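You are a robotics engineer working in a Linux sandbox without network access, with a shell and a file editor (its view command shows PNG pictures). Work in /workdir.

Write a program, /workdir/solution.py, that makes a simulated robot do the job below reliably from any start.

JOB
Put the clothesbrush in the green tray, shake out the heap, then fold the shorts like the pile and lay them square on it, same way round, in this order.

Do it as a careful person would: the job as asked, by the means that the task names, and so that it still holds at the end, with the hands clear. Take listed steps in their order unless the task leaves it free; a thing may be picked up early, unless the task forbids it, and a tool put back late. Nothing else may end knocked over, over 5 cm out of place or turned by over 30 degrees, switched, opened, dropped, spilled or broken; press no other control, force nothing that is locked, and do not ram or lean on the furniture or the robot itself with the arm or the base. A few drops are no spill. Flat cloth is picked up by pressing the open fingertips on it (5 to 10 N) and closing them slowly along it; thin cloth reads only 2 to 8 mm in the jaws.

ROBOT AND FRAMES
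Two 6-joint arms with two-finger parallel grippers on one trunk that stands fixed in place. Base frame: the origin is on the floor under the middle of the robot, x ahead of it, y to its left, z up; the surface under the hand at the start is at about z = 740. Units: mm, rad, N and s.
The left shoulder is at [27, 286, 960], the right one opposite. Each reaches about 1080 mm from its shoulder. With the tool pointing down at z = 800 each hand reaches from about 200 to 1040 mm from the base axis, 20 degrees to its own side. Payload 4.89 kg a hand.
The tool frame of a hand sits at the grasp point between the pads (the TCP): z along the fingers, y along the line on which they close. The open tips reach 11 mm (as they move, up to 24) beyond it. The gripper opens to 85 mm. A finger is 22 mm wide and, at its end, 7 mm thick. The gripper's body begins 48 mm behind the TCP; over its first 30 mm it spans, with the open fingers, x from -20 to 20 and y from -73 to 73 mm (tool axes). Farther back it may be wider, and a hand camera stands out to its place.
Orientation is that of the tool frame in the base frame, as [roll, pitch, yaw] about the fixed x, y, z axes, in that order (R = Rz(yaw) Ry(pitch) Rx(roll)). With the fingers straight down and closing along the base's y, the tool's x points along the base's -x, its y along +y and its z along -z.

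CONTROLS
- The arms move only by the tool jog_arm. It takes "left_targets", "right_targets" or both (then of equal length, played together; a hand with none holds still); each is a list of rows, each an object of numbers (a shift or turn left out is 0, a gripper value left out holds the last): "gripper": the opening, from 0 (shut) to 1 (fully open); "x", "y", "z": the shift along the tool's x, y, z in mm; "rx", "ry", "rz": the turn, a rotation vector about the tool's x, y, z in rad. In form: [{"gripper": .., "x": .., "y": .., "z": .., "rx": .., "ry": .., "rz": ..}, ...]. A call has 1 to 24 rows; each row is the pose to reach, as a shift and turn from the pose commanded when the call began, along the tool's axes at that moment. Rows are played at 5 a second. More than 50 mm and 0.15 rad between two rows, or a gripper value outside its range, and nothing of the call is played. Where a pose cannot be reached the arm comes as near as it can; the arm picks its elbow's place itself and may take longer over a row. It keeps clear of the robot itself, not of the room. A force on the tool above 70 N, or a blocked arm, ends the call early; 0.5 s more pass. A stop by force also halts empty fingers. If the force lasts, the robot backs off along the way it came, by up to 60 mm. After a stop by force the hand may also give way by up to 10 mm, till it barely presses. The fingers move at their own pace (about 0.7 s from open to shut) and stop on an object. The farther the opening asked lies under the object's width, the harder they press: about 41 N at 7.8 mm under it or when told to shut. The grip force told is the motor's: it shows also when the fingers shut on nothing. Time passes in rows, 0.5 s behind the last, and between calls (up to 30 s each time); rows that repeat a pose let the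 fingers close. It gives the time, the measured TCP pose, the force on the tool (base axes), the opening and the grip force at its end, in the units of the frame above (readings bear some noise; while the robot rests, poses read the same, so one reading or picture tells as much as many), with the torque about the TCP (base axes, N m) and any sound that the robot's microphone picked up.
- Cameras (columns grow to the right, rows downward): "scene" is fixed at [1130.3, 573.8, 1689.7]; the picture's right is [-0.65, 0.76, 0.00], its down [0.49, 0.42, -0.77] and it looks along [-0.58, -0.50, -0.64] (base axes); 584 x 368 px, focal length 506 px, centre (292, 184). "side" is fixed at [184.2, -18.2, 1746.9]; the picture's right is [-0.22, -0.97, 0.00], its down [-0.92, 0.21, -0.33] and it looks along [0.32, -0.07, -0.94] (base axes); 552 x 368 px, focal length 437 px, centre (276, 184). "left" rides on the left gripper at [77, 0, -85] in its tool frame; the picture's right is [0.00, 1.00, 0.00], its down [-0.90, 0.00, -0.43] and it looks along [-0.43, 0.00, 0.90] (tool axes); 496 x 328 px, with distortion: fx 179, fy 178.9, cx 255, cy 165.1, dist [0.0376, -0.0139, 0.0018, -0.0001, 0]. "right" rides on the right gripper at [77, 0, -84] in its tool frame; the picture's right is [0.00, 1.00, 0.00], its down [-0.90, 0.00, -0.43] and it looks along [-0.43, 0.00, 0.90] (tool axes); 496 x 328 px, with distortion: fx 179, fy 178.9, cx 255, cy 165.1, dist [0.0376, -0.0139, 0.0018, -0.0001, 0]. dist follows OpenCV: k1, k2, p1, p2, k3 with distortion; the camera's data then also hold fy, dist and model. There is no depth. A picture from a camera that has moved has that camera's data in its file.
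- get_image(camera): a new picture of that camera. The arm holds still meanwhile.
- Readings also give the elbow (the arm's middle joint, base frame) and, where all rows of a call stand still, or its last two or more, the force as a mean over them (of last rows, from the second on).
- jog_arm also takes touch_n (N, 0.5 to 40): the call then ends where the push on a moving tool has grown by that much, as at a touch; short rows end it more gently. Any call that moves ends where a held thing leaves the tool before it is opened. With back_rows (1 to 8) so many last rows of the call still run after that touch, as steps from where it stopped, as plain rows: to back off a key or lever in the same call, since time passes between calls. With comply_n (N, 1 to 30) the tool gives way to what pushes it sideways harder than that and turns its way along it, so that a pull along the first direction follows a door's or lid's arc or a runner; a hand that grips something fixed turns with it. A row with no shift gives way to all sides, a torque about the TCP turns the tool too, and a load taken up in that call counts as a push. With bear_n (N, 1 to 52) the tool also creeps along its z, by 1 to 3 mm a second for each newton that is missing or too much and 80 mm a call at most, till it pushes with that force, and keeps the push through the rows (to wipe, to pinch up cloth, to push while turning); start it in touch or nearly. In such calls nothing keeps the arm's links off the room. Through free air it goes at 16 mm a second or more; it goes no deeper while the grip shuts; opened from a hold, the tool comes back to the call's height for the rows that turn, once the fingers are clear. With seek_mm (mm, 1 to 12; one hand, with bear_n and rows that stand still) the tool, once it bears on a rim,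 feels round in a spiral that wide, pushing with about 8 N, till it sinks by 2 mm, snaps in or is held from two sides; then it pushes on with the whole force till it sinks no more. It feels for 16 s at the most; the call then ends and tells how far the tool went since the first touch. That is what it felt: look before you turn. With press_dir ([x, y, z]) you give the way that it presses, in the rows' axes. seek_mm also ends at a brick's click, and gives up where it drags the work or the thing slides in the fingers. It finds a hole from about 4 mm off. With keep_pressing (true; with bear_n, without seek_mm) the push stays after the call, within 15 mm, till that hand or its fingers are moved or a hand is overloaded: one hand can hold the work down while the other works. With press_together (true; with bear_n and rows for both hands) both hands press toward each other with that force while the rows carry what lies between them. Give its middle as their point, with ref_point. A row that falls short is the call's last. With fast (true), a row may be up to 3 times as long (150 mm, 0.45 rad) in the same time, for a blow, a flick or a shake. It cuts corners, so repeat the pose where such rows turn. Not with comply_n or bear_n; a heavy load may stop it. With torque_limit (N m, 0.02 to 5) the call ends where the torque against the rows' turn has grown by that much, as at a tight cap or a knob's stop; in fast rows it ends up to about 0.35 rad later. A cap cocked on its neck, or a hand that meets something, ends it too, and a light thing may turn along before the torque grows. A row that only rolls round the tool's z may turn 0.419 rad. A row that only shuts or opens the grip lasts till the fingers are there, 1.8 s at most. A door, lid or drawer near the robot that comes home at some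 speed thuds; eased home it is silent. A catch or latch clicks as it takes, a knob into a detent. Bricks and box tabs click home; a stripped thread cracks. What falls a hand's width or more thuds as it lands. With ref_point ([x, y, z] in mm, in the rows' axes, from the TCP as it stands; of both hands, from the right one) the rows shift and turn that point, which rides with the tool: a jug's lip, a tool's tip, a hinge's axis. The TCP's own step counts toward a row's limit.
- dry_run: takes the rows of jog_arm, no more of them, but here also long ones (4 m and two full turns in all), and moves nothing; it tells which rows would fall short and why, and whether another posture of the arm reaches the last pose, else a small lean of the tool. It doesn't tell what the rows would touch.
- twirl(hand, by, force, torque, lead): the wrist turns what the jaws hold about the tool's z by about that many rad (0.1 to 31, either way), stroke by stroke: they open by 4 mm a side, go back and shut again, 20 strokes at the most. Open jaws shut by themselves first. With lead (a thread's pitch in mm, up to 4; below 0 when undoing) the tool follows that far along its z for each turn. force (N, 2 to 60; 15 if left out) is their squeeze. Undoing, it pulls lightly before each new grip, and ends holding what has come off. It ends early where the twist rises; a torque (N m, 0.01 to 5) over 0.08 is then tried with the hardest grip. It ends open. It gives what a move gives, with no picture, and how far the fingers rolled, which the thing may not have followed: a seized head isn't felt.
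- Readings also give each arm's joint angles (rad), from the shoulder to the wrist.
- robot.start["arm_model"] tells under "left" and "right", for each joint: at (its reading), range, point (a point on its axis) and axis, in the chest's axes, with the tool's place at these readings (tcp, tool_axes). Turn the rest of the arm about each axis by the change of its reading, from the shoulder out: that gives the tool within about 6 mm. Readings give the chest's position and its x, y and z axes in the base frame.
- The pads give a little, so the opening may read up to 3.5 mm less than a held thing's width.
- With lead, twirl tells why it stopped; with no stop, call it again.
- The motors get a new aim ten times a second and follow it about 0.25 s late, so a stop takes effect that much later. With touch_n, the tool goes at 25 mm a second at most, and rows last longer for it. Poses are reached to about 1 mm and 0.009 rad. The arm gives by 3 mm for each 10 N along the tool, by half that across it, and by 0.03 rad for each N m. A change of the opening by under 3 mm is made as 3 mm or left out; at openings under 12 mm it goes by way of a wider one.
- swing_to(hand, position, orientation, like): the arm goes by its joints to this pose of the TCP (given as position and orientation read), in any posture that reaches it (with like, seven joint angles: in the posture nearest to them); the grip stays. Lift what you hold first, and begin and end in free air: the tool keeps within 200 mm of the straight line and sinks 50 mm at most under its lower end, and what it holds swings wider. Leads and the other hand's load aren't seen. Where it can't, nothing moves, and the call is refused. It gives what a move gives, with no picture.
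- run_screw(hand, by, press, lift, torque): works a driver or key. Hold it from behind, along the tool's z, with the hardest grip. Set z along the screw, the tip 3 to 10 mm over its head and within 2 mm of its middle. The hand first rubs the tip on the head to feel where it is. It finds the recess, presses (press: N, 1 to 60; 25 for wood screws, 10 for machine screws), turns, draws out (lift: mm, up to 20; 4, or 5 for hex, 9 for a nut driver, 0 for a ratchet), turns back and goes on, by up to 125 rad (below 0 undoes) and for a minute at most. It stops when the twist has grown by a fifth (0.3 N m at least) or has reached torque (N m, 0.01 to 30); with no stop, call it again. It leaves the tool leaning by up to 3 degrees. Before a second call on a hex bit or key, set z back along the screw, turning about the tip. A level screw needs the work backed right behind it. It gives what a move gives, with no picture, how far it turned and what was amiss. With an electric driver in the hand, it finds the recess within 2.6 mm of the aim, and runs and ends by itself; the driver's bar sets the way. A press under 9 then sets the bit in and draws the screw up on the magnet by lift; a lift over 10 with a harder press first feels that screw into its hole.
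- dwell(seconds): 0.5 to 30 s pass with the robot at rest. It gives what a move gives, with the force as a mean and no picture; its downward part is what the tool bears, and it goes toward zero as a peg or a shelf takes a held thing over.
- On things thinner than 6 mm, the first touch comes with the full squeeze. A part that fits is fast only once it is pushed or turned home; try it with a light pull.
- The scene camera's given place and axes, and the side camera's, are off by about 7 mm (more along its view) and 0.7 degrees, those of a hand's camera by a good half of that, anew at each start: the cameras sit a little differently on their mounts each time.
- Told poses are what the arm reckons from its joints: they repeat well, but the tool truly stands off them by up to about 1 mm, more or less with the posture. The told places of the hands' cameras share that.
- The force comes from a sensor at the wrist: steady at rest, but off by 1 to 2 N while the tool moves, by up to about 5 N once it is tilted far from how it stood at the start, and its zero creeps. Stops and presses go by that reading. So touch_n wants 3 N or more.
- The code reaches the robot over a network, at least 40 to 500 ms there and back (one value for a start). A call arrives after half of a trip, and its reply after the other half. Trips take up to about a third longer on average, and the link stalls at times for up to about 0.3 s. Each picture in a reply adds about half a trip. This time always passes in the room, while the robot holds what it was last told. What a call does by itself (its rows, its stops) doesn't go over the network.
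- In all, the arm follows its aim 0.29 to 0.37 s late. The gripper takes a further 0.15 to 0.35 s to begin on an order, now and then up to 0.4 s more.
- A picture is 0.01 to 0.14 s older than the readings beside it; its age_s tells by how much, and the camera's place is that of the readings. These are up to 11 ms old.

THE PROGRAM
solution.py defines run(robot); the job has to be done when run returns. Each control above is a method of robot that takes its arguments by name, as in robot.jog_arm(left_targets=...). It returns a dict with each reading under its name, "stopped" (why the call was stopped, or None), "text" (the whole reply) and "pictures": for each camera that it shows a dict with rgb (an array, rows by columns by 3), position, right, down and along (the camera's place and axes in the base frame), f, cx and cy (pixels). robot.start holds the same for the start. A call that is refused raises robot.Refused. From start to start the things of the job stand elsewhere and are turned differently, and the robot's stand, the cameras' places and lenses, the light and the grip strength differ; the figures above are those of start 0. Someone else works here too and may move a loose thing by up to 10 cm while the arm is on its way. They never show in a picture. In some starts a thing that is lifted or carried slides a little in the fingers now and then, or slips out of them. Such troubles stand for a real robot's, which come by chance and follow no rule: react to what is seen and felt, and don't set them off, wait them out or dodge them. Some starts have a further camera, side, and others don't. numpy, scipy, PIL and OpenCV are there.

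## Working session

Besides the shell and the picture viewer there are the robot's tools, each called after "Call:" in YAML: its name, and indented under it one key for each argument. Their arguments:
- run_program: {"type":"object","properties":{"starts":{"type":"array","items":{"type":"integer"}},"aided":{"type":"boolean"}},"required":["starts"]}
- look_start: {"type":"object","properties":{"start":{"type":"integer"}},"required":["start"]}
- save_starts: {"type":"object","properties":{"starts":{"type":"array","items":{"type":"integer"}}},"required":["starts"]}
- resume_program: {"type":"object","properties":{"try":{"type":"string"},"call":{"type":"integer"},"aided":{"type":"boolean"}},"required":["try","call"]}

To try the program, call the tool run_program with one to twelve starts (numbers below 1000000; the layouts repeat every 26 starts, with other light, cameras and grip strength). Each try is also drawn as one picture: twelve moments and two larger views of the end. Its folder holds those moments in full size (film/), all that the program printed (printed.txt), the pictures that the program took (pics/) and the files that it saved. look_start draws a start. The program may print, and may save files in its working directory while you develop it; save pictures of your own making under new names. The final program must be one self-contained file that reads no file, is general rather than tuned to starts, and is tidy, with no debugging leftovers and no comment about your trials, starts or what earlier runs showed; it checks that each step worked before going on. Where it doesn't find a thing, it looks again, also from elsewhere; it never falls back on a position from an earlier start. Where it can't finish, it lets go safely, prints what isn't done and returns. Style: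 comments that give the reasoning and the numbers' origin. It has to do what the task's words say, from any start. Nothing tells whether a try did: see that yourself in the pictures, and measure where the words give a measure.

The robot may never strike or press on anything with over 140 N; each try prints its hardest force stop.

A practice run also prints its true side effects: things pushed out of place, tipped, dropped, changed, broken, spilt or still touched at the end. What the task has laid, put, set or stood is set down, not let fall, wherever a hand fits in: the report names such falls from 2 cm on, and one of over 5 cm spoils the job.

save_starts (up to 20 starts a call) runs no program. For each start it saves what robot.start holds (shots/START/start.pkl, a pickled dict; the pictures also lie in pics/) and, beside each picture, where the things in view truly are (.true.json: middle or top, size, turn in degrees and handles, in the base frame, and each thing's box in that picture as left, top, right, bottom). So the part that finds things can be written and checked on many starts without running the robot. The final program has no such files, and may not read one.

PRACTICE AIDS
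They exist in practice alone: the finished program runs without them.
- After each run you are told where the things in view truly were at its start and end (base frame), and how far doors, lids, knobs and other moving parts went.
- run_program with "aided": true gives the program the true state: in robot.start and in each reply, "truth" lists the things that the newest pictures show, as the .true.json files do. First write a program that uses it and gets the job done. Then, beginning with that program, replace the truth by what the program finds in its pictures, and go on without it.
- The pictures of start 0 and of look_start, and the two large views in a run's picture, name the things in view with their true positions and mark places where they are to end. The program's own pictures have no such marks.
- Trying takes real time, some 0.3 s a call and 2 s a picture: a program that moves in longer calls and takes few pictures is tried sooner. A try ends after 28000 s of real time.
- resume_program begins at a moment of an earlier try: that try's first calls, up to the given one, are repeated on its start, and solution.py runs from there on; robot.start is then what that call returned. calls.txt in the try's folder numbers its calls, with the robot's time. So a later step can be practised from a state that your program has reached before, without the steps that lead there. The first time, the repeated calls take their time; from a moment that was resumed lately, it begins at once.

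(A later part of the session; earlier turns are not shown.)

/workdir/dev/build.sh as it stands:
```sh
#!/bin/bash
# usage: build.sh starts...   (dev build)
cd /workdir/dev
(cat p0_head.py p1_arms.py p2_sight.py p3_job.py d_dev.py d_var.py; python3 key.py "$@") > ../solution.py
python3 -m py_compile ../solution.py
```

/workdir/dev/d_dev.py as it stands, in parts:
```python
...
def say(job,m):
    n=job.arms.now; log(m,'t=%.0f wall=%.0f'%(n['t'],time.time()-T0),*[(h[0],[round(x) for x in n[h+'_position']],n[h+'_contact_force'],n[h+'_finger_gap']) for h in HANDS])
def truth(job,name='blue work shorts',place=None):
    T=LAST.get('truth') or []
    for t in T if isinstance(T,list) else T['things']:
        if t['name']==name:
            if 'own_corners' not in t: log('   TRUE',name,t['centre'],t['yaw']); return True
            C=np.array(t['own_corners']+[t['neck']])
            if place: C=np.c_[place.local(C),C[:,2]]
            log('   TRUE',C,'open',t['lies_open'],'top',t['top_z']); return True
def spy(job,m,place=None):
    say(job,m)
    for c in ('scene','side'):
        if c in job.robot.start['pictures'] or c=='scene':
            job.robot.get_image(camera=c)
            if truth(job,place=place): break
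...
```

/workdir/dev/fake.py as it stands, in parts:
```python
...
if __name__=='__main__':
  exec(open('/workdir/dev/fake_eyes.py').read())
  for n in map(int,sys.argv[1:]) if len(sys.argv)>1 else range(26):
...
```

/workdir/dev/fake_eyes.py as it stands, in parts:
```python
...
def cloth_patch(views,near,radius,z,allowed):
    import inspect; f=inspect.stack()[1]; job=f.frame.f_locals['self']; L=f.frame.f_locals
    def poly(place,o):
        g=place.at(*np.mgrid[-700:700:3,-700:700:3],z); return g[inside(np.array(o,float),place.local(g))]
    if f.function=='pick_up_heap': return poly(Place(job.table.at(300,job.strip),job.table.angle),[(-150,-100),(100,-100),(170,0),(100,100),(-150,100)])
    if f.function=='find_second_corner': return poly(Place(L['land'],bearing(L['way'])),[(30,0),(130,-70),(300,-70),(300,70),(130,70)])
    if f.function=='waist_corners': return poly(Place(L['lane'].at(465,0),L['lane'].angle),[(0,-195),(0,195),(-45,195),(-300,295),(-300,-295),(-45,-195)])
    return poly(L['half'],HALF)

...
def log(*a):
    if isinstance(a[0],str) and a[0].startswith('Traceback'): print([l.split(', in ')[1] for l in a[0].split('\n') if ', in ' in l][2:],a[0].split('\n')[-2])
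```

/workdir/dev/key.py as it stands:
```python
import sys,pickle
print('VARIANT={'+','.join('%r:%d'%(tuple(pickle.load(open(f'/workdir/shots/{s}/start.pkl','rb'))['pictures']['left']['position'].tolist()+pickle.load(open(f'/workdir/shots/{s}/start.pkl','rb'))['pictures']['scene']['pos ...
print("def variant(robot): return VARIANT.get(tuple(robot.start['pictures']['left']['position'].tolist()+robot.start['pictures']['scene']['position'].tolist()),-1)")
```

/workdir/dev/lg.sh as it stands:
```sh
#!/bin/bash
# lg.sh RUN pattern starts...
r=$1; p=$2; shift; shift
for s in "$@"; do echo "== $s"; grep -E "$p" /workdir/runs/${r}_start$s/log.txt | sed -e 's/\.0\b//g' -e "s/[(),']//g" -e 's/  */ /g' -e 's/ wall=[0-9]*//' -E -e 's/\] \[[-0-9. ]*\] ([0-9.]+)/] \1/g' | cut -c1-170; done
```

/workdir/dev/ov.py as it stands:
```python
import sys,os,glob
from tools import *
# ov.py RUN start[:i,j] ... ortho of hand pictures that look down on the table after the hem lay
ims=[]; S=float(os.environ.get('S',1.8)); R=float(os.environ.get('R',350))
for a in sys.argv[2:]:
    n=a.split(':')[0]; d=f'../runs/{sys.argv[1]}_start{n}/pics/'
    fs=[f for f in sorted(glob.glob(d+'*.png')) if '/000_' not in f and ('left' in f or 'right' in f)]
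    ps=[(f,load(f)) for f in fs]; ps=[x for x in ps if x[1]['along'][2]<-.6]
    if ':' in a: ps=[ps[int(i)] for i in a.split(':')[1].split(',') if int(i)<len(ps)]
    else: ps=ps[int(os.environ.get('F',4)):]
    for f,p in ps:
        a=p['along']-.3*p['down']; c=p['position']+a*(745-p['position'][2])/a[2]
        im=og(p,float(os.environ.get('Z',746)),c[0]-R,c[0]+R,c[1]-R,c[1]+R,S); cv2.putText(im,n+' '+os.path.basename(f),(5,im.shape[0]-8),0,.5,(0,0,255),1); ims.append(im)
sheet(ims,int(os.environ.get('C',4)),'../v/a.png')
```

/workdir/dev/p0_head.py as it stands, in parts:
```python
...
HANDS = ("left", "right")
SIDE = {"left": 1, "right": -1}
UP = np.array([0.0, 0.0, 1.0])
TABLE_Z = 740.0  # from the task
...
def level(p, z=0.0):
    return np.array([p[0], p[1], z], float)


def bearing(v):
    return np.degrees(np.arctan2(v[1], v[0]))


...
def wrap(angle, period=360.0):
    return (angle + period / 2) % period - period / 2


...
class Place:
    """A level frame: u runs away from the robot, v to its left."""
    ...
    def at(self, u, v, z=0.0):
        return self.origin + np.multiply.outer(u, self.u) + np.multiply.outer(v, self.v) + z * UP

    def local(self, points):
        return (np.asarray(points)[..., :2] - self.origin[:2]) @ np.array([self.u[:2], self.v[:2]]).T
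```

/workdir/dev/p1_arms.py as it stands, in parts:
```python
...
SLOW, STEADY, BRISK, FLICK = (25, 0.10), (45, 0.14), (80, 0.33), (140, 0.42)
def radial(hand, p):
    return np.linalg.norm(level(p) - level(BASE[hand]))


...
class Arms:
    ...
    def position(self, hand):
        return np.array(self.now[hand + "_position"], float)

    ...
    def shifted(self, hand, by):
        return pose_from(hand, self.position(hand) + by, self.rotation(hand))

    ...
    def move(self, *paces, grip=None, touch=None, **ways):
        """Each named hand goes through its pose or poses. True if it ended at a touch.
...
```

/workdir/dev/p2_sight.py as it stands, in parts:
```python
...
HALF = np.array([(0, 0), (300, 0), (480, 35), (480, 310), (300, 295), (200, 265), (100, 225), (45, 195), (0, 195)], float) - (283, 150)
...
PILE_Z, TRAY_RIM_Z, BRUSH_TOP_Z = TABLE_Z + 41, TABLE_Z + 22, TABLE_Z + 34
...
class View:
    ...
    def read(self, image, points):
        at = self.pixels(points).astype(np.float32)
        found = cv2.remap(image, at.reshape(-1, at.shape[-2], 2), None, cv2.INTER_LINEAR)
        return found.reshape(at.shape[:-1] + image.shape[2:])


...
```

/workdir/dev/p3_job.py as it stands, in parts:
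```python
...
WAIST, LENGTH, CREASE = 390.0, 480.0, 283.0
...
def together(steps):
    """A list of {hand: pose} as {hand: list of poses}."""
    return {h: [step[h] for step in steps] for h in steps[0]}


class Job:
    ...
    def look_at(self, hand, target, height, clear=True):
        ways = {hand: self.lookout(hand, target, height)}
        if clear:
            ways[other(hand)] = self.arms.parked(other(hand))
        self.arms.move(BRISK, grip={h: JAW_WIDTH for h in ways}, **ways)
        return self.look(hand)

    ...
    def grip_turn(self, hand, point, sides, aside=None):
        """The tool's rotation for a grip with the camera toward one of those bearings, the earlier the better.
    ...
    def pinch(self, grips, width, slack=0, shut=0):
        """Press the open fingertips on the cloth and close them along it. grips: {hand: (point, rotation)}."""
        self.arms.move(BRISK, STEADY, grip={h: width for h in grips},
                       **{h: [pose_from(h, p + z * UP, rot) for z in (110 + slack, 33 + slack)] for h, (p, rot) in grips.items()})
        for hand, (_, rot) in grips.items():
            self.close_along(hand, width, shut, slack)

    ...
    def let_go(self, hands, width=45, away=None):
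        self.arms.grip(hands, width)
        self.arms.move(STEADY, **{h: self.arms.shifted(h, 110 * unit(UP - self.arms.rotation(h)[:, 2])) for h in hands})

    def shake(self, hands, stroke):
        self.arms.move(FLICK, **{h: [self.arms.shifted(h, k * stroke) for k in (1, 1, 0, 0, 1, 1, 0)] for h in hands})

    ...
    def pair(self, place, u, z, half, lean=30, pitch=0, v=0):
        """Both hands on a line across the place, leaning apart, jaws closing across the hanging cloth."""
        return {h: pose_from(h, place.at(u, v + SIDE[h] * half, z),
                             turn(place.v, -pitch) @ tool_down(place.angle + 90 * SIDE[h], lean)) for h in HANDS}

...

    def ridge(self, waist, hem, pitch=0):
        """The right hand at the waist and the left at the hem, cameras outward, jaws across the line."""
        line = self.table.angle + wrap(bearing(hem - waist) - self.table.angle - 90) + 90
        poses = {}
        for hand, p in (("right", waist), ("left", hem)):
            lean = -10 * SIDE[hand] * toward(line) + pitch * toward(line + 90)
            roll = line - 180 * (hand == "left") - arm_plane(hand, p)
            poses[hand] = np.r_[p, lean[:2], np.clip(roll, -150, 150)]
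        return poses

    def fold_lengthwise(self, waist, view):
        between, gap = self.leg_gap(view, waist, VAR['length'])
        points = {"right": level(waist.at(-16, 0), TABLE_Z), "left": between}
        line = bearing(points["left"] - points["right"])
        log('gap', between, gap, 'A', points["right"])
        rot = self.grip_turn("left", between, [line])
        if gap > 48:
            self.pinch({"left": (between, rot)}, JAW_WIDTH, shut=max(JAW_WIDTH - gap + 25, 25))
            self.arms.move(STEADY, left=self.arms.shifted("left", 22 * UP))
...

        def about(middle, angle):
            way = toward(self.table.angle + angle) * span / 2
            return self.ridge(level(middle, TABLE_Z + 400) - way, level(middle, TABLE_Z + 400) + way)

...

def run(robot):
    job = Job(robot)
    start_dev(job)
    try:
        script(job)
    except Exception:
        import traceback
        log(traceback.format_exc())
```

```bash
cd /workdir/dev; python3 - <<'EOF'
s=open('p3_job.py').read()
a=s.index("    def ridge"); b=s.index("    def fold_lengthwise")
s=s[:a]+'''    def swing_round(self, half, middle, z, angle):
        """Lift a line that is held right hand far, left hand near, and turn it to lie across the robot's front."""
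        right, left = self.arms.position("right"), self.arms.position("left")
        here, first = (right + left) / 2, angle + wrap(bearing(left - right) - 90 - angle)
        last = self.pair(Place(middle, angle), 0, z, half, 15)
        steps = [{h: self.arms.shifted(h, 110 * UP) for h in HANDS}]
        for k in np.linspace(0, 1, 5)[1:]:
            place = Place(here + (middle - here) * k, first + (angle - first) * k)
            steps.append({h: np.r_[place.at(0, SIDE[h] * half, np.interp(k, [0, 0.5], [here[2] + 110, z])),
                                   steps[0][h][3:] + k * (last[h][3:] - steps[0][h][3:])] for h in HANDS})
        self.arms.move(STEADY, BRISK, **together(steps))

'''+s[b:]
a=s.index("        def about(middle, angle):"); b=s.index("def run(robot)")
s=s[:a]+'''        half = span / 2
        v = next(v for v in np.arange(265.0, 150, -5) if v < 230 or radial("right", self.table.at(310, v)) < 945)
        lane = Place(self.table.at(0, v - CREASE + 16 + half), self.table.angle)
        self.swing_round(half, lane.at(170, 0), TABLE_Z + 400, lane.angle)
        self.shake(HANDS, 100 * self.table.u + 30 * UP)
        spy(self, 'ridge hold')
        pitch = -VAR['pitch']
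        path = [(-70, 380, -15), (-70, 140, -35), (30, 115, -35), (220, 95, pitch), (315, 58, pitch)]
        steps = [self.pair(lane, u, TABLE_Z + z, half, 15, p) for u, z, p in path]
        steps[-1]["left"][2] -= 20
        steps[-1]["right"][2] += 14
        self.arms.move(BRISK, BRISK, STEADY, **together(steps))
        say(self, 'laid half')
        self.let_go(HANDS, 36)
        return Place(lane.at(330, 0) + (CREASE - 16 - half) * lane.v, lane.angle + 90)

    def find_half(self, near):
        view = self.look_at("left", level(near.at(0, 150), TABLE_Z), 450)
        patch = near.local(cloth_patch([view], near.at(60, 150), 350, TABLE_Z + 6, self.off_pile))
        hems = [patch[abs(patch[:, 1] - v) < 4, 0].max() for v in range(40, 281, 20) if (abs(patch[:, 1] - v) < 4).any()]
        u = np.percentile(hems, 75) - (LENGTH - CREASE)
        band = patch[abs(patch[:, 0] - u) < 14, 1]
        log('half', np.array(hems), 'crease', u, 'sides', band.min(), band.max()); truth(self, place=near)
        return Place(near.at(np.clip(u, -25, 25), band.min()), near.angle), np.ptp(band)

    def stack(self, crease, width):
        points = {"right": crease.at(0, 18, TABLE_Z + 3), "left": crease.at(0, width - 20, TABLE_Z + 3)}
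        self.pinch({h: (points[h], self.grip_turn(h, points[h], [crease.angle + 90 * SIDE[h]])) for h in HANDS}, VAR['bite2'])
        half = (width - 38) / 2 - 1
        v = -155 + 18 + half
        self.swing_round(half, self.pile.at(-60, v), PILE_Z + 340, self.pile.angle)
        spy(self, 'crease hold', self.pile)
        pitch = -VAR['pitch2']
        self.arms.move(STEADY, **together([self.pair(self.pile, u, PILE_Z + z, half, 15, k * pitch, v) for u, z, k in VAR['path']]))
        say(self, 'laid on pile')
        self.let_go(HANDS, 36)


'''+s[b:]
open('p3_job.py','w').write(s)
s=open('fake_eyes.py').read()
s=s.replace("    return poly(L['half'],HALF)","    return poly(Place(L['near'].at(0,150),L['near'].angle),HALF)")
open('fake_eyes.py','w').write(s)
EOF
./build.sh 0 && time python3 fake.py 2>&1 | cut -c1-260 | sed -e 's/array//g' -e 's/  */ /g'
```

```text
0 t=179 room=73 [([367., 156., 863.]), ([588., 62., 868.])] [] 
1 t=184 room=82 [([357., 239., 845.]), ([610., 171., 845.])] [] 
2 t=179 room=46 [([517., 109., 862.]), ([729., 21., 867.])] [] 
3 t=185 room=79 [([357., 206., 768.]), ([610., 138., 768.])] [] 
4 t=177 room=52 [([417., 82., 863.]), ([634., -7., 868.])] [] 
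5 t=182 room=67 [([467., 206., 862.]), ([681., 96., 867.])] [] 
6 t=177 room=36 [([457., 285., 845.]), ([712., 233., 845.])] [] 
7 t=183 room=17 [([507., 243., 760.]), ([763., 203., 768.])] [] 
8 t=181 room=75 [([ 725., -7., 1663.]), ([ 528., 63., 1357.])] [] 
9 t=184 room=27 [([507., 247., 845.]), ([762., 179., 845.])] [] 
10 t=178 room=44 [([517., 100., 862.]), ([729., 12., 867.])] [] 
11 t=184 room=71 [([417., 196., 862.]), ([635., 87., 867.])] [] 
12 t=180 room=73 [([367., 158., 863.]), ([588., 64., 868.])] [] 
13 t=183 room=59 [([467., 159., 862.]), ([681., 52., 867.])] [] 
14 t=179 room=61 [([367., 94., 863.]), ([588., 4., 868.])] [] 
15 t=183 room=36 [([457., 270., 833.]), ([712., 259., 834.])] [] 
16 t=179 room=49 [([467., 95., 863.]), ([681., 5., 868.])] [] 
17 t=183 room=38 [([507., 210., 760.]), ([761., 170., 768.])] [] 
['lay_by_hems', 'move', 'path', 'within_reach'] Trouble: the right hand cannot reach [ 962. 88. 1260.]
18 t=73 room=88 [([ 725., -7., 1663.]), ([ 528., 63., 1166.])] [] 
19 t=185 room=70 [([368., 149., 863.]), ([586., 40., 868.])] [] 
20 t=177 room=56 [([517., 173., 862.]), ([730., 81., 866.])] [] 
21 t=184 room=72 [([417., 201., 862.]), ([635., 91., 867.])] [] 
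22 t=176 room=68 [([417., 171., 862.]), ([636., 79., 867.])] [] 
23 t=184 room=64 [([467., 190., 862.]), ([681., 81., 867.])] [] 
24 t=180 room=61 [([367., 93., 863.]), ([588., 3., 868.])] [] 
25 t=187 room=86 [([ 725., -7., 1663.]), ([ 528., 63., 1342.])] [] 
real	0m51.032s
user	0m50.757s
sys	0m0.420s
```

```bash
cd /workdir/dev; ./build.sh 0 1 2 3 4 5 6 7 8 10 13 17
```

```text
(no output)
```

Call:
run_program:
  starts: [0,1,2,3,4,5,6,7,8,10,13,17]
  aided: true

```text
start 0: the program ran to its end; ended at 158 s after 74 calls; force stops 0; side effects: none; picture: runs/013_start0/film.png
truly, at the start (base frame, mm): clothesbrush middle [715.0, -83.0, 757.0], turned 73.0 degrees; brush tray top [411.0, -414.0, 744.0], turned 93.0 degrees; blue work shorts middle [562.0, 197.0, 773.0], its own corners (two of the hem, then the upper outer ends) [[514.0, 176.0, 742.0], [627.0, 167.0, 741.0], [616.0, 162.0, 769.0], [571.0, 134.0, 742.0]], the middle of its top edge [655.0, 209.0, 788.0], 21% lying open; folded blue shorts middle [481.0, -135.0, 773.0], turned 90.0 degrees; folded blue shorts middle [490.0, -133.0, 757.0], turned 88.0 degrees; plywood board middle [478.0, -140.0, 744.0], turned 89.0 degrees; green tray middle [411.0, -414.0, 751.0], turned 93.0 degrees
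truly, at the end (base frame, mm): clothesbrush middle [408.0, -413.0, 761.0], turned 3.0 degrees; brush tray top [411.0, -414.0, 744.0], turned 93.0 degrees; blue work shorts middle [450.0, 241.0, 737.0], its own corners (two of the hem, then the upper outer ends) [[315.0, 149.0, 761.0], [283.0, 250.0, 538.0], [411.0, 177.0, 772.0], [752.0, 231.0, 767.0]], the middle of its top edge [589.0, 209.0, 757.0], 33% lying open; green tray middle [411.0, -414.0, 751.0], turned 93.0 degrees

start 1: the program ran to its end; ended at 119 s after 63 calls; force stops 0; side effects: work shorts is still touched; picture: runs/013_start1/film.png
truly, at the start (base frame, mm): clothesbrush middle [710.0, 10.0, 757.0], turned 92.0 degrees; brush tray top [436.0, -320.0, 744.0], turned 92.0 degrees; blue work shorts middle [574.0, 322.0, 773.0], its own corners (two of the hem, then the upper outer ends) [[622.0, 344.0, 742.0], [509.0, 352.0, 741.0], [520.0, 358.0, 769.0], [566.0, 385.0, 742.0]], the middle of its top edge [481.0, 311.0, 788.0], 21% lying open; folded blue shorts middle [496.0, -60.0, 773.0], turned 90.0 degrees; folded blue shorts middle [504.0, -60.0, 757.0], turned 87.0 degrees; plywood board middle [492.0, -66.0, 744.0], turned 88.0 degrees; green tray middle [436.0, -320.0, 751.0], turned 92.0 degrees
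truly, at the end (base frame, mm): clothesbrush middle [436.0, -321.0, 761.0], turned 2.0 degrees; brush tray top [436.0, -320.0, 744.0], turned 92.0 degrees; blue work shorts middle [502.0, 401.0, 1035.0], its own corners (two of the hem, then the upper outer ends) [[524.0, 222.0, 872.0], [540.0, 566.0, 734.0], [402.0, 410.0, 994.0], [498.0, 292.0, 1322.0]], the middle of its top edge [443.0, 362.0, 1170.0], 20% lying open

start 2: the program ran to its end; ended at 138 s after 61 calls; force stops 0; side effects: work shorts is still touched; picture: runs/013_start2/film.png
truly, at the start (base frame, mm): clothesbrush middle [863.0, -130.0, 757.0], turned 89.0 degrees; brush tray top [617.0, -463.0, 744.0], turned 87.0 degrees; blue work shorts middle [712.0, 147.0, 773.0], its own corners (two of the hem, then the upper outer ends) [[664.0, 126.0, 742.0], [777.0, 117.0, 741.0], [766.0, 112.0, 769.0], [721.0, 84.0, 742.0]], the middle of its top edge [805.0, 159.0, 788.0], 21% lying open; folded blue shorts middle [641.0, -182.0, 773.0], turned 88.0 degrees; folded blue shorts middle [649.0, -184.0, 757.0], turned 85.0 degrees; green tray middle [617.0, -463.0, 751.0], turned 87.0 degrees; plywood board middle [637.0, -187.0, 744.0], turned 86.0 degrees
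truly, at the end (base frame, mm): clothesbrush middle [614.0, -462.0, 761.0], turned -3.0 degrees; brush tray top [617.0, -463.0, 744.0], turned 87.0 degrees; blue work shorts middle [648.0, 51.0, 762.0], its own corners (two of the hem, then the upper outer ends) [[518.0, 359.0, 745.0], [560.0, -257.0, 784.0], [831.0, -141.0, 742.0], [816.0, 236.0, 750.0]], the middle of its top edge [844.0, 54.0, 742.0], 63% lying open; folded blue shorts middle [638.0, -183.0, 773.0], turned 88.0 degrees; plywood board middle [635.0, -187.0, 744.0], turned 87.0 degrees; folded blue shorts middle [648.0, -184.0, 757.0], turned 85.0 degrees; green tray middle [617.0, -463.0, 751.0], turned 87.0 degrees

start 3: the program ran to its end; ended at 130 s after 68 calls; force stops 0; side effects: work shorts is still touched; picture: runs/013_start3/film.png
truly, at the start (base frame, mm): clothesbrush middle [713.0, -106.0, 757.0], turned 91.0 degrees; brush tray top [412.0, -363.0, 744.0], turned 81.0 degrees; blue work shorts middle [562.0, 247.0, 773.0], its own corners (two of the hem, then the upper outer ends) [[514.0, 226.0, 742.0], [627.0, 217.0, 741.0], [616.0, 212.0, 769.0], [571.0, 184.0, 742.0]], the middle of its top edge [655.0, 259.0, 788.0], 21% lying open; folded blue shorts middle [490.0, -93.0, 773.0], turned 88.0 degrees; folded blue shorts middle [499.0, -94.0, 757.0], turned 86.0 degrees; plywood board middle [486.0, -98.0, 744.0], turned 87.0 degrees; green tray middle [412.0, -363.0, 751.0], turned 81.0 degrees
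truly, at the end (base frame, mm): clothesbrush middle [411.0, -365.0, 761.0], turned -9.0 degrees; brush tray top [412.0, -363.0, 744.0], turned 81.0 degrees; blue work shorts middle [200.0, 185.0, 774.0], its own corners (two of the hem, then the upper outer ends) [[247.0, 317.0, 558.0], [166.0, -44.0, 541.0], [208.0, 3.0, 909.0], [206.0, 256.0, 973.0]], the middle of its top edge [221.0, 195.0, 953.0], 12% lying open; folded blue shorts middle [491.0, -93.0, 773.0], turned 88.0 degrees; folded blue shorts middle [499.0, -94.0, 757.0], turned 86.0 degrees; plywood board middle [486.0, -98.0, 744.0], turned 87.0 degrees

start 4: the program ran to its end; ended at 140 s after 78 calls; force stops 0; side effects: none; picture: runs/013_start4/film.png
truly, at the start (base frame, mm): clothesbrush middle [763.0, -146.0, 757.0], turned 81.0 degrees; brush tray top [510.0, -471.0, 744.0], turned 77.0 degrees; blue work shorts middle [600.0, 239.0, 742.0], its own corners (two of the hem, then the upper outer ends) [[805.0, 23.0, 742.0], [808.0, 33.0, 748.0], [354.0, 226.0, 751.0], [353.0, 222.0, 744.0]], the middle of its top edge [386.0, 391.0, 691.0], 50% lying open; folded blue shorts middle [549.0, -209.0, 773.0], turned 91.0 degrees; green tray middle [510.0, -471.0, 751.0], turned 77.0 degrees; folded blue shorts middle [556.0, -207.0, 757.0], turned 89.0 degrees; plywood board middle [545.0, -215.0, 744.0], turned 90.0 degrees
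truly, at the end (base frame, mm): clothesbrush middle [511.0, -470.0, 761.0], turned -12.0 degrees; brush tray top [510.0, -471.0, 744.0], turned 77.0 degrees; blue work shorts middle [588.0, 13.0, 754.0], its own corners (two of the hem, then the upper outer ends) [[357.0, -271.0, 750.0], [369.0, 316.0, 743.0], [812.0, 194.0, 741.0], [801.0, -183.0, 744.0]], the middle of its top edge [824.0, 2.0, 744.0], 91% lying open; plywood board middle [545.0, -215.0, 744.0], turned 90.0 degrees; folded blue shorts middle [549.0, -209.0, 773.0], turned 91.0 degrees; folded blue shorts middle [556.0, -207.0, 757.0], turned 89.0 degrees; blue job board middle [513.0, -255.0, 485.0], turned 90.0 degrees

start 5: the program ran to its end; ended at 144 s after 71 calls; force stops 0; side effects: none; picture: runs/013_start5/film.png
truly, at the start (base frame, mm): clothesbrush middle [812.0, -51.0, 757.0], turned 104.0 degrees; brush tray top [593.0, -349.0, 744.0], turned 85.0 degrees; blue work shorts middle [659.0, 211.0, 773.0], its own corners (two of the hem, then the upper outer ends) [[650.0, 158.0, 741.0], [767.0, 163.0, 741.0], [781.0, 272.0, 743.0], [632.0, 299.0, 743.0]], the middle of its top edge [737.0, 227.0, 741.0], 18% lying open; green tray middle [593.0, -349.0, 751.0], turned 85.0 degrees; folded blue shorts middle [589.0, -93.0, 773.0], turned 94.0 degrees; folded blue shorts middle [596.0, -93.0, 757.0], turned 91.0 degrees; plywood board middle [585.0, -99.0, 744.0], turned 93.0 degrees
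truly, at the end (base frame, mm): clothesbrush middle [594.0, -349.0, 761.0], turned -5.0 degrees; brush tray top [593.0, -349.0, 744.0], turned 85.0 degrees; blue work shorts middle [669.0, 115.0, 757.0], its own corners (two of the hem, then the upper outer ends) [[467.0, -110.0, 789.0], [413.0, 383.0, 755.0], [871.0, 306.0, 743.0], [850.0, -43.0, 742.0]], the middle of its top edge [891.0, 128.0, 742.0], 84% lying open

start 6: the program ran to its end; ended at 144 s after 75 calls; force stops 0; side effects: work shorts is still touched; picture: runs/013_start6/film.png
truly, at the start (base frame, mm): clothesbrush middle [814.0, -39.0, 757.0], turned 83.0 degrees; brush tray top [543.0, -305.0, 744.0], turned 78.0 degrees; blue work shorts middle [677.0, 309.0, 773.0], its own corners (two of the hem, then the upper outer ends) [[686.0, 361.0, 741.0], [570.0, 356.0, 741.0], [555.0, 248.0, 743.0], [704.0, 221.0, 743.0]], the middle of its top edge [599.0, 292.0, 741.0], 18% lying open; green tray middle [543.0, -305.0, 751.0], turned 78.0 degrees; folded blue shorts middle [597.0, -6.0, 773.0], turned 97.0 degrees; folded blue shorts middle [603.0, -8.0, 757.0], turned 94.0 degrees; plywood board middle [593.0, -11.0, 744.0], turned 96.0 degrees
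truly, at the end (base frame, mm): clothesbrush middle [548.0, -305.0, 761.0], turned -13.0 degrees; brush tray top [543.0, -305.0, 744.0], turned 78.0 degrees; blue work shorts middle [663.0, 142.0, 762.0], its own corners (two of the hem, then the upper outer ends) [[425.0, -99.0, 761.0], [443.0, 296.0, 752.0], [867.0, 254.0, 743.0], [791.0, -3.0, 743.0]], the middle of its top edge [874.0, 149.0, 742.0], 66% lying open; plywood board middle [593.0, -11.0, 744.0], turned 96.0 degrees; folded blue shorts middle [592.0, -7.0, 773.0], turned 98.0 degrees; folded blue shorts middle [601.0, -8.0, 757.0], turned 95.0 degrees; blue job board middle [563.0, -105.0, 485.0], turned 90.0 degrees

start 7: the program ran to its end; ended at 124 s after 60 calls; force stops 0; side effects: work shorts is still touched; picture: runs/013_start7/film.png
truly, at the start (base frame, mm): clothesbrush middle [857.0, 26.0, 757.0], turned 89.0 degrees; brush tray top [609.0, -279.0, 744.0], turned 86.0 degrees; blue work shorts middle [709.0, 361.0, 773.0], its own corners (two of the hem, then the upper outer ends) [[700.0, 308.0, 741.0], [817.0, 313.0, 741.0], [831.0, 422.0, 743.0], [682.0, 449.0, 743.0]], the middle of its top edge [787.0, 377.0, 741.0], 18% lying open; folded blue shorts middle [648.0, 12.0, 773.0], turned 90.0 degrees; folded blue shorts middle [656.0, 13.0, 757.0], turned 87.0 degrees; plywood board middle [644.0, 6.0, 744.0], turned 89.0 degrees; green tray middle [609.0, -279.0, 751.0], turned 86.0 degrees
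truly, at the end (base frame, mm): clothesbrush middle [610.0, -284.0, 761.0], turned -4.0 degrees; brush tray top [609.0, -279.0, 744.0], turned 86.0 degrees; blue work shorts middle [705.0, 95.0, 926.0], its own corners (two of the hem, then the upper outer ends) [[541.0, -153.0, 771.0], [704.0, 90.0, 1193.0], [662.0, 78.0, 897.0], [832.0, 128.0, 750.0]], the middle of its top edge [720.0, 224.0, 801.0], 19% lying open

start 8: the program ran to its end; ended at 131 s after 66 calls; force stops 0; side effects: work shorts is still touched; picture: runs/013_start8/film.png
truly, at the start (base frame, mm): clothesbrush middle [716.0, 100.0, 757.0], turned 78.0 degrees; brush tray top [441.0, -223.0, 744.0], turned 74.0 degrees; blue work shorts middle [562.0, 348.0, 773.0], its own corners (two of the hem, then the upper outer ends) [[514.0, 326.0, 742.0], [627.0, 317.0, 741.0], [616.0, 312.0, 769.0], [570.0, 285.0, 742.0]], the middle of its top edge [655.0, 359.0, 788.0], 21% lying open; folded blue shorts middle [473.0, 55.0, 773.0], turned 91.0 degrees; folded blue shorts middle [481.0, 57.0, 757.0], turned 89.0 degrees; plywood board middle [469.0, 49.0, 744.0], turned 90.0 degrees; green tray middle [441.0, -223.0, 751.0], turned 74.0 degrees
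truly, at the end (base frame, mm): clothesbrush middle [438.0, -219.0, 761.0], turned -17.0 degrees; brush tray top [441.0, -223.0, 744.0], turned 74.0 degrees; blue work shorts middle [502.0, 228.0, 772.0], its own corners (two of the hem, then the upper outer ends) [[319.0, 537.0, 741.0], [366.0, -81.0, 784.0], [679.0, 14.0, 746.0], [672.0, 383.0, 846.0]], the middle of its top edge [693.0, 209.0, 765.0], 67% lying open; folded blue shorts middle [471.0, 55.0, 773.0], turned 91.0 degrees; folded blue shorts middle [480.0, 57.0, 757.0], turned 89.0 degrees; plywood board middle [469.0, 49.0, 744.0], turned 90.0 degrees; green tray middle [441.0, -223.0, 751.0], turned 74.0 degrees; blue job board middle [463.0, -55.0, 485.0], turned 90.0 degrees

start 10: the program ran to its end; ended at 157 s after 77 calls; force stops 0; side effects: none; picture: runs/013_start10/film.png
truly, at the start (base frame, mm): clothesbrush middle [855.0, -214.0, 757.0], turned 94.0 degrees; brush tray top [589.0, -463.0, 744.0], turned 78.0 degrees; blue work shorts middle [709.0, 161.0, 773.0], its own corners (two of the hem, then the upper outer ends) [[700.0, 108.0, 741.0], [817.0, 113.0, 741.0], [831.0, 222.0, 743.0], [682.0, 249.0, 743.0]], the middle of its top edge [787.0, 177.0, 741.0], 18% lying open; green tray middle [589.0, -463.0, 751.0], turned 78.0 degrees; folded blue shorts middle [641.0, -191.0, 773.0], turned 94.0 degrees; folded blue shorts middle [648.0, -191.0, 757.0], turned 91.0 degrees; plywood board middle [637.0, -196.0, 744.0], turned 93.0 degrees
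truly, at the end (base frame, mm): clothesbrush middle [588.0, -461.0, 761.0], turned -12.0 degrees; brush tray top [589.0, -463.0, 744.0], turned 78.0 degrees; blue work shorts middle [683.0, 43.0, 754.0], its own corners (two of the hem, then the upper outer ends) [[459.0, -188.0, 759.0], [455.0, 327.0, 755.0], [907.0, 223.0, 749.0], [901.0, -149.0, 753.0]], the middle of its top edge [914.0, 39.0, 741.0], 86% lying open; plywood board middle [637.0, -196.0, 744.0], turned 93.0 degrees; folded blue shorts middle [641.0, -191.0, 773.0], turned 94.0 degrees; folded blue shorts middle [648.0, -191.0, 757.0], turned 91.0 degrees; blue job board middle [613.0, -255.0, 485.0], turned 90.0 degrees

start 13: the program ran to its end; ended at 142 s after 70 calls; force stops 0; side effects: none; picture: runs/013_start13/film.png
truly, at the start (base frame, mm): clothesbrush middle [813.0, -80.0, 757.0], turned 92.0 degrees; brush tray top [539.0, -405.0, 744.0], turned 99.0 degrees; blue work shorts middle [662.0, 197.0, 773.0], its own corners (two of the hem, then the upper outer ends) [[614.0, 176.0, 742.0], [727.0, 167.0, 741.0], [716.0, 162.0, 769.0], [671.0, 134.0, 742.0]], the middle of its top edge [755.0, 209.0, 788.0], 21% lying open; folded blue shorts middle [587.0, -140.0, 773.0], turned 91.0 degrees; folded blue shorts middle [595.0, -137.0, 757.0], turned 89.0 degrees; plywood board middle [583.0, -145.0, 744.0], turned 90.0 degrees; green tray middle [539.0, -405.0, 751.0], turned 99.0 degrees
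truly, at the end (base frame, mm): clothesbrush middle [540.0, -408.0, 761.0], turned 8.0 degrees; brush tray top [539.0, -405.0, 744.0], turned 99.0 degrees; blue work shorts middle [687.0, 54.0, 763.0], its own corners (two of the hem, then the upper outer ends) [[596.0, 315.0, 746.0], [419.0, -140.0, 755.0], [804.0, -128.0, 745.0], [647.0, 181.0, 753.0]], the middle of its top edge [687.0, 11.0, 773.0], 55% lying open

start 17: the program ran to its end; ended at 190 s after 99 calls; force stops 0; side effects: none; picture: runs/013_start17/film.png
truly, at the start (base frame, mm): clothesbrush middle [861.0, 15.0, 757.0], turned 68.0 degrees; brush tray top [629.0, -305.0, 744.0], turned 90.0 degrees; blue work shorts middle [712.0, 297.0, 773.0], its own corners (two of the hem, then the upper outer ends) [[664.0, 276.0, 742.0], [777.0, 267.0, 741.0], [766.0, 262.0, 769.0], [721.0, 234.0, 742.0]], the middle of its top edge [805.0, 309.0, 788.0], 21% lying open; folded blue shorts middle [626.0, -61.0, 773.0], turned 92.0 degrees; folded blue shorts middle [634.0, -59.0, 757.0], turned 90.0 degrees; plywood board middle [622.0, -66.0, 744.0], turned 91.0 degrees; green tray middle [629.0, -305.0, 751.0], turned 90.0 degrees
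truly, at the end (base frame, mm): clothesbrush middle [628.0, -308.0, 761.0], turned 0.0 degrees; brush tray top [629.0, -305.0, 744.0], turned 90.0 degrees; blue work shorts middle [752.0, 29.0, 774.0], its own corners (two of the hem, then the upper outer ends) [[743.0, 285.0, 749.0], [603.0, -80.0, 783.0], [763.0, -58.0, 783.0], [528.0, 63.0, 785.0]], the middle of its top edge [642.0, -12.0, 787.0], 45% lying open; folded blue shorts middle [636.0, -66.0, 773.0], turned 89.0 degrees
```

```bash
cd /workdir/dev; ./lg.sh 013 'span|Trouble|Slipped|Error|waist |stretched|gap |pinched|half|stopped|!!' 0 1 2 3 4 5 6 7 8 10 13 17 | grep -v "^ *File\|raise\|job\.\|self\."
```

```text
== 0
stopped: stopped in row 2 right hand: the force on the tool changed by as much as was asked; the commanded pose now l
pinched left t=43 l [459 118 774] 3.5 r [380 -471 1180] 85.1
span 540.01
span 665.51
waist [744 272 744] 364
pinched left t=125 l [722 261 767] 8 r [690 -75 772] 60
pinched right t=134 l [723 261 767] 8 r [691 -74 767] 8
stopped: stopped in row 2 right hand: the force on the tool changed by as much as was asked; the commanded pose now l
stretched 159 t=139 l [499 194 1327] 8.3 r [497 -140 1329] 0
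waist hold t=143 l [499 194 1328] 8.3 r [497 -140 1329] 0
waist [759 239 744] 35.71
<run_path>.Trouble: the legs do not lie side by side
== 1
stopped: stopped in row 2 right hand: the force on the tool changed by as much as was asked; the commanded pose now l
pinched left t=35 l [680 407 774] 6.5 r [379 -469 1180] 85.1
span 556.65
span 663.26
waist [684 464 744] 369.89
pinched left t=105 l [667 446 767] 5.1 r [731 112 774] 60
pinched right t=113 l [667 446 767] 5.1 r [731 112 766] 7.2
stopped: stopped in row 2 right hand: the held thing left the tool; the commanded pose is now the measured one
<run_path>.Slipped: stopped in row 2 right hand: the held thing left the tool; the commanded pose is now the measured one
== 2
stopped: stopped in row 2 right hand: the force on the tool changed by as much as was asked; the commanded pose now l
pinched left t=45 l [605 64 774] 4.1 r [380 -472 1180] 85.3
span 540.61
span 659.29
waist [827 233 744] 365.11
pinched left t=120 l [797 218 767] 9.7 r [797 -117 774] 52.1
stopped: stopped in row 8 right hand: the held thing left the tool; the commanded pose is now the measured one
<run_path>.Slipped: stopped in row 8 right hand: the held thing left the tool; the commanded pose is now the measured one
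== 3
stopped: stopped in row 2 right hand: the force on the tool changed by as much as was asked; the commanded pose now l
pinched left t=39 l [460 164 775] 7.5 r [379 -470 1180] 85.3
span 547.9
span 687.18
waist [716 320 744] 345.8
pinched left t=110 l [685 307 766] 7.3 r [691 -11 774] 49.9
pinched right t=118 l [685 307 766] 7.3 r [691 -10 767] 6.5
stopped: stopped in row 1 right hand: the force on the tool changed by as much as was asked; the commanded pose now l
stretched 143 t=124 l [493 243 1326] 5.2 r [495 -60 1326] 3.9
waist hold t=127 l [492 242 1326] 5.2 r [495 -60 1327] 3.9
!! left hand out of reach approached as far as the arm can: row 9 row 9: the arm would meet the robots body; short by 52 mm and 0.017 rad
<run_path>.Trouble: the left hand fell short of [739. 295. 780.]
== 4
stopped: stopped in row 2 right hand: the force on the tool changed by as much as was asked; the commanded pose now l
pinched left t=34 l [768 70 768] 2.1 r [379 -471 1180] 85.1
span 660.88
span 685.04
waist [800 207 744] 377.31
pinched left t=101 l [778 197 767] 11.5 r [734 -150 773] 60.5
pinched right t=110 l [778 197 767] 11.5 r [735 -150 767] 6.4
stopped: stopped in row 2 left hand: the force on the tool changed by as much as was asked; the commanded pose now li
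stretched 179 t=116 l [544 132 1330] 6 r [542 -242 1330] 2.8
waist hold t=120 l [543 132 1330] 6 r [541 -243 1330] 2.8
waist [812 188 744] 364.17
gap [372 23 740] 72 A [786 7 740]
pinched left t=139 l [373 23 765] 38.4 r [380 -469 1179] 85.1
stopped: stopped in row 1 left hand: the held thing left the tool; the commanded pose is now the measured one
<run_path>.Slipped: stopped in row 1 left hand: the held thing left the tool; the commanded pose is now the measured one
== 5
stopped: stopped in row 2 right hand: the force on the tool changed by as much as was asked; the commanded pose now l
pinched left t=37 l [588 224 797] 7.2 r [380 -470 1179] 85.2
span 329.43
span 669.62
waist [751 361 744] 386.61
pinched left t=117 l [732 345 767] 6 r [769 -13 772] 60
pinched right t=122 l [732 345 767] 6 r [769 -13 766] 4.8
stretched 181 t=128 l [596 264 1330] 4.4 r [600 -114 1330] 4.4
waist hold t=131 l [594 264 1330] 4.4 r [598 -116 1330] 4.4
waist [884 300 744] 358.23
<run_path>.Trouble: the legs do not lie side by side
== 6
stopped: stopped in row 2 right hand: the force on the tool changed by as much as was asked; the commanded pose now l
pinched left t=36 l [613 252 774] 4 r [380 -470 1180] 85.1
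span 561.24
span 696.44
waist [780 417 744] 370.24
pinched left t=103 l [751 402 768] 6.1 r [754 62 774] 53.1
pinched right t=117 l [751 402 768] 6.1 r [755 61 769] 1.6
stopped: stopped in row 2 left hand: the force on the tool changed by as much as was asked; the commanded pose now li
stretched 163 t=122 l [596 296 1328] 4 r [597 -47 1328] 1.9
waist hold t=124 l [594 296 1329] 4 r [594 -47 1328] 1.9
waist [898 276 744] 321.96
gap [463 194 740] 74 A [842 124 740]
stopped: stopped in row 7 left hand: the held thing left the tool; the commanded pose is now the measured one
<run_path>.Slipped: stopped in row 7 left hand: the held thing left the tool; the commanded pose is now the measured one
== 7
stopped: stopped in row 2 right hand: the force on the tool changed by as much as was asked; the commanded pose now l
pinched left t=48 l [637 372 795] 8.1 r [379 -470 1180] 85.1
span 339.29
span 678.56
waist [1195 217 744] 337
<run_path>.Trouble: the left hand cannot grip at [1165. 203. 740.]
== 8
stopped: stopped in row 1 right hand: the force on the tool changed by as much as was asked; the commanded pose now l
pinched left t=39 l [453 270 775] 6.4 r [379 -469 1180] 84.8
span 531.46
span 656.22
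waist [725 379 744] 369.82
pinched left t=112 l [705 369 767] 9.2 r [642 33 774] 61.9
pinched right t=130 l [705 369 767] 8.7 r [642 32 767] 0
stopped: stopped in row 3 right hand: the held thing left the tool; the commanded pose is now the measured one
<run_path>.Slipped: stopped in row 3 right hand: the held thing left the tool; the commanded pose is now the measured one
== 10
stopped: stopped in row 2 right hand: the force on the tool changed by as much as was asked; the commanded pose now l
pinched left t=39 l [630 168 798] 4.5 r [380 -470 1180] 85.1
span 333.04
span 685.74
waist [898 298 744] 362.4
pinched left t=117 l [878 285 767] 7.7 r [875 -50 773] 60.5
pinched right t=126 l [878 285 767] 7.7 r [875 -50 770] 5.6
stopped: stopped in row 2 left hand: the force on the tool changed by as much as was asked; the commanded pose now li
stretched 180 t=133 l [644 168 1330] 3.5 r [645 -207 1330] 2.9
waist hold t=135 l [641 169 1331] 3.5 r [642 -207 1331] 2.9
waist [916 212 744] 359.29
gap [509 39 740] 70 A [893 34 740]
pinched left t=156 l [511 38 764] 40 r [380 -470 1179] 85.1
stopped: stopped in row 1 left hand: the held thing left the tool; the commanded pose is now the measured one
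<run_path>.Slipped: stopped in row 1 left hand: the held thing left the tool; the commanded pose is now the measured one
== 13
stopped: stopped in row 2 right hand: the force on the tool changed by as much as was asked; the commanded pose now l
pinched left t=40 l [556 109 774] 7.6 r [380 -469 1180] 85.3
span 550.7
span 666.91
waist [588 374 744] 372.72
pinched left t=111 l [565 348 770] 8.3 r [712 37 772] 50
pinched right t=120 l [565 348 770] 8.3 r [712 38 774] 2.9
stretched 182 t=124 l [594 199 1330] 7.2 r [597 -181 1330] 2.9
waist hold t=128 l [594 199 1330] 7.2 r [597 -181 1330] 2.9
waist [845 253 744] 372.87
<run_path>.Trouble: the legs do not lie side by side
== 17
stopped: stopped in row 2 right hand: the force on the tool changed by as much as was asked; the commanded pose now l
pinched left t=41 l [607 215 777] 7.8 r [380 -471 1179] 85.1
span 551.5
span 684.64
waist [695 333 744] 239.6
pinched left t=158 l [668 314 770] 2.2 r [704 107 775] 50.3
pinched right t=166 l [668 314 770] 2.2 r [703 107 777] 6.3
stopped: stopped in row 3 left hand: the force on the tool changed by as much as was asked; the commanded pose now li
stretched 130 t=172 l [648 249 1328] 2.2 r [648 -28 1328] 4.1
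waist hold t=175 l [646 248 1329] 2.2 r [646 -28 1330] 4.1
waist [952 186 744] 364.37
<run_path>.Trouble: the legs do not lie side by side
```

```bash
cd /workdir/dev; F=5 S=2.2 R=380 C=5 python3 ov.py 013 0 2 3 4 5 6 7 8 10 13 17
```

```text
(no output)
```

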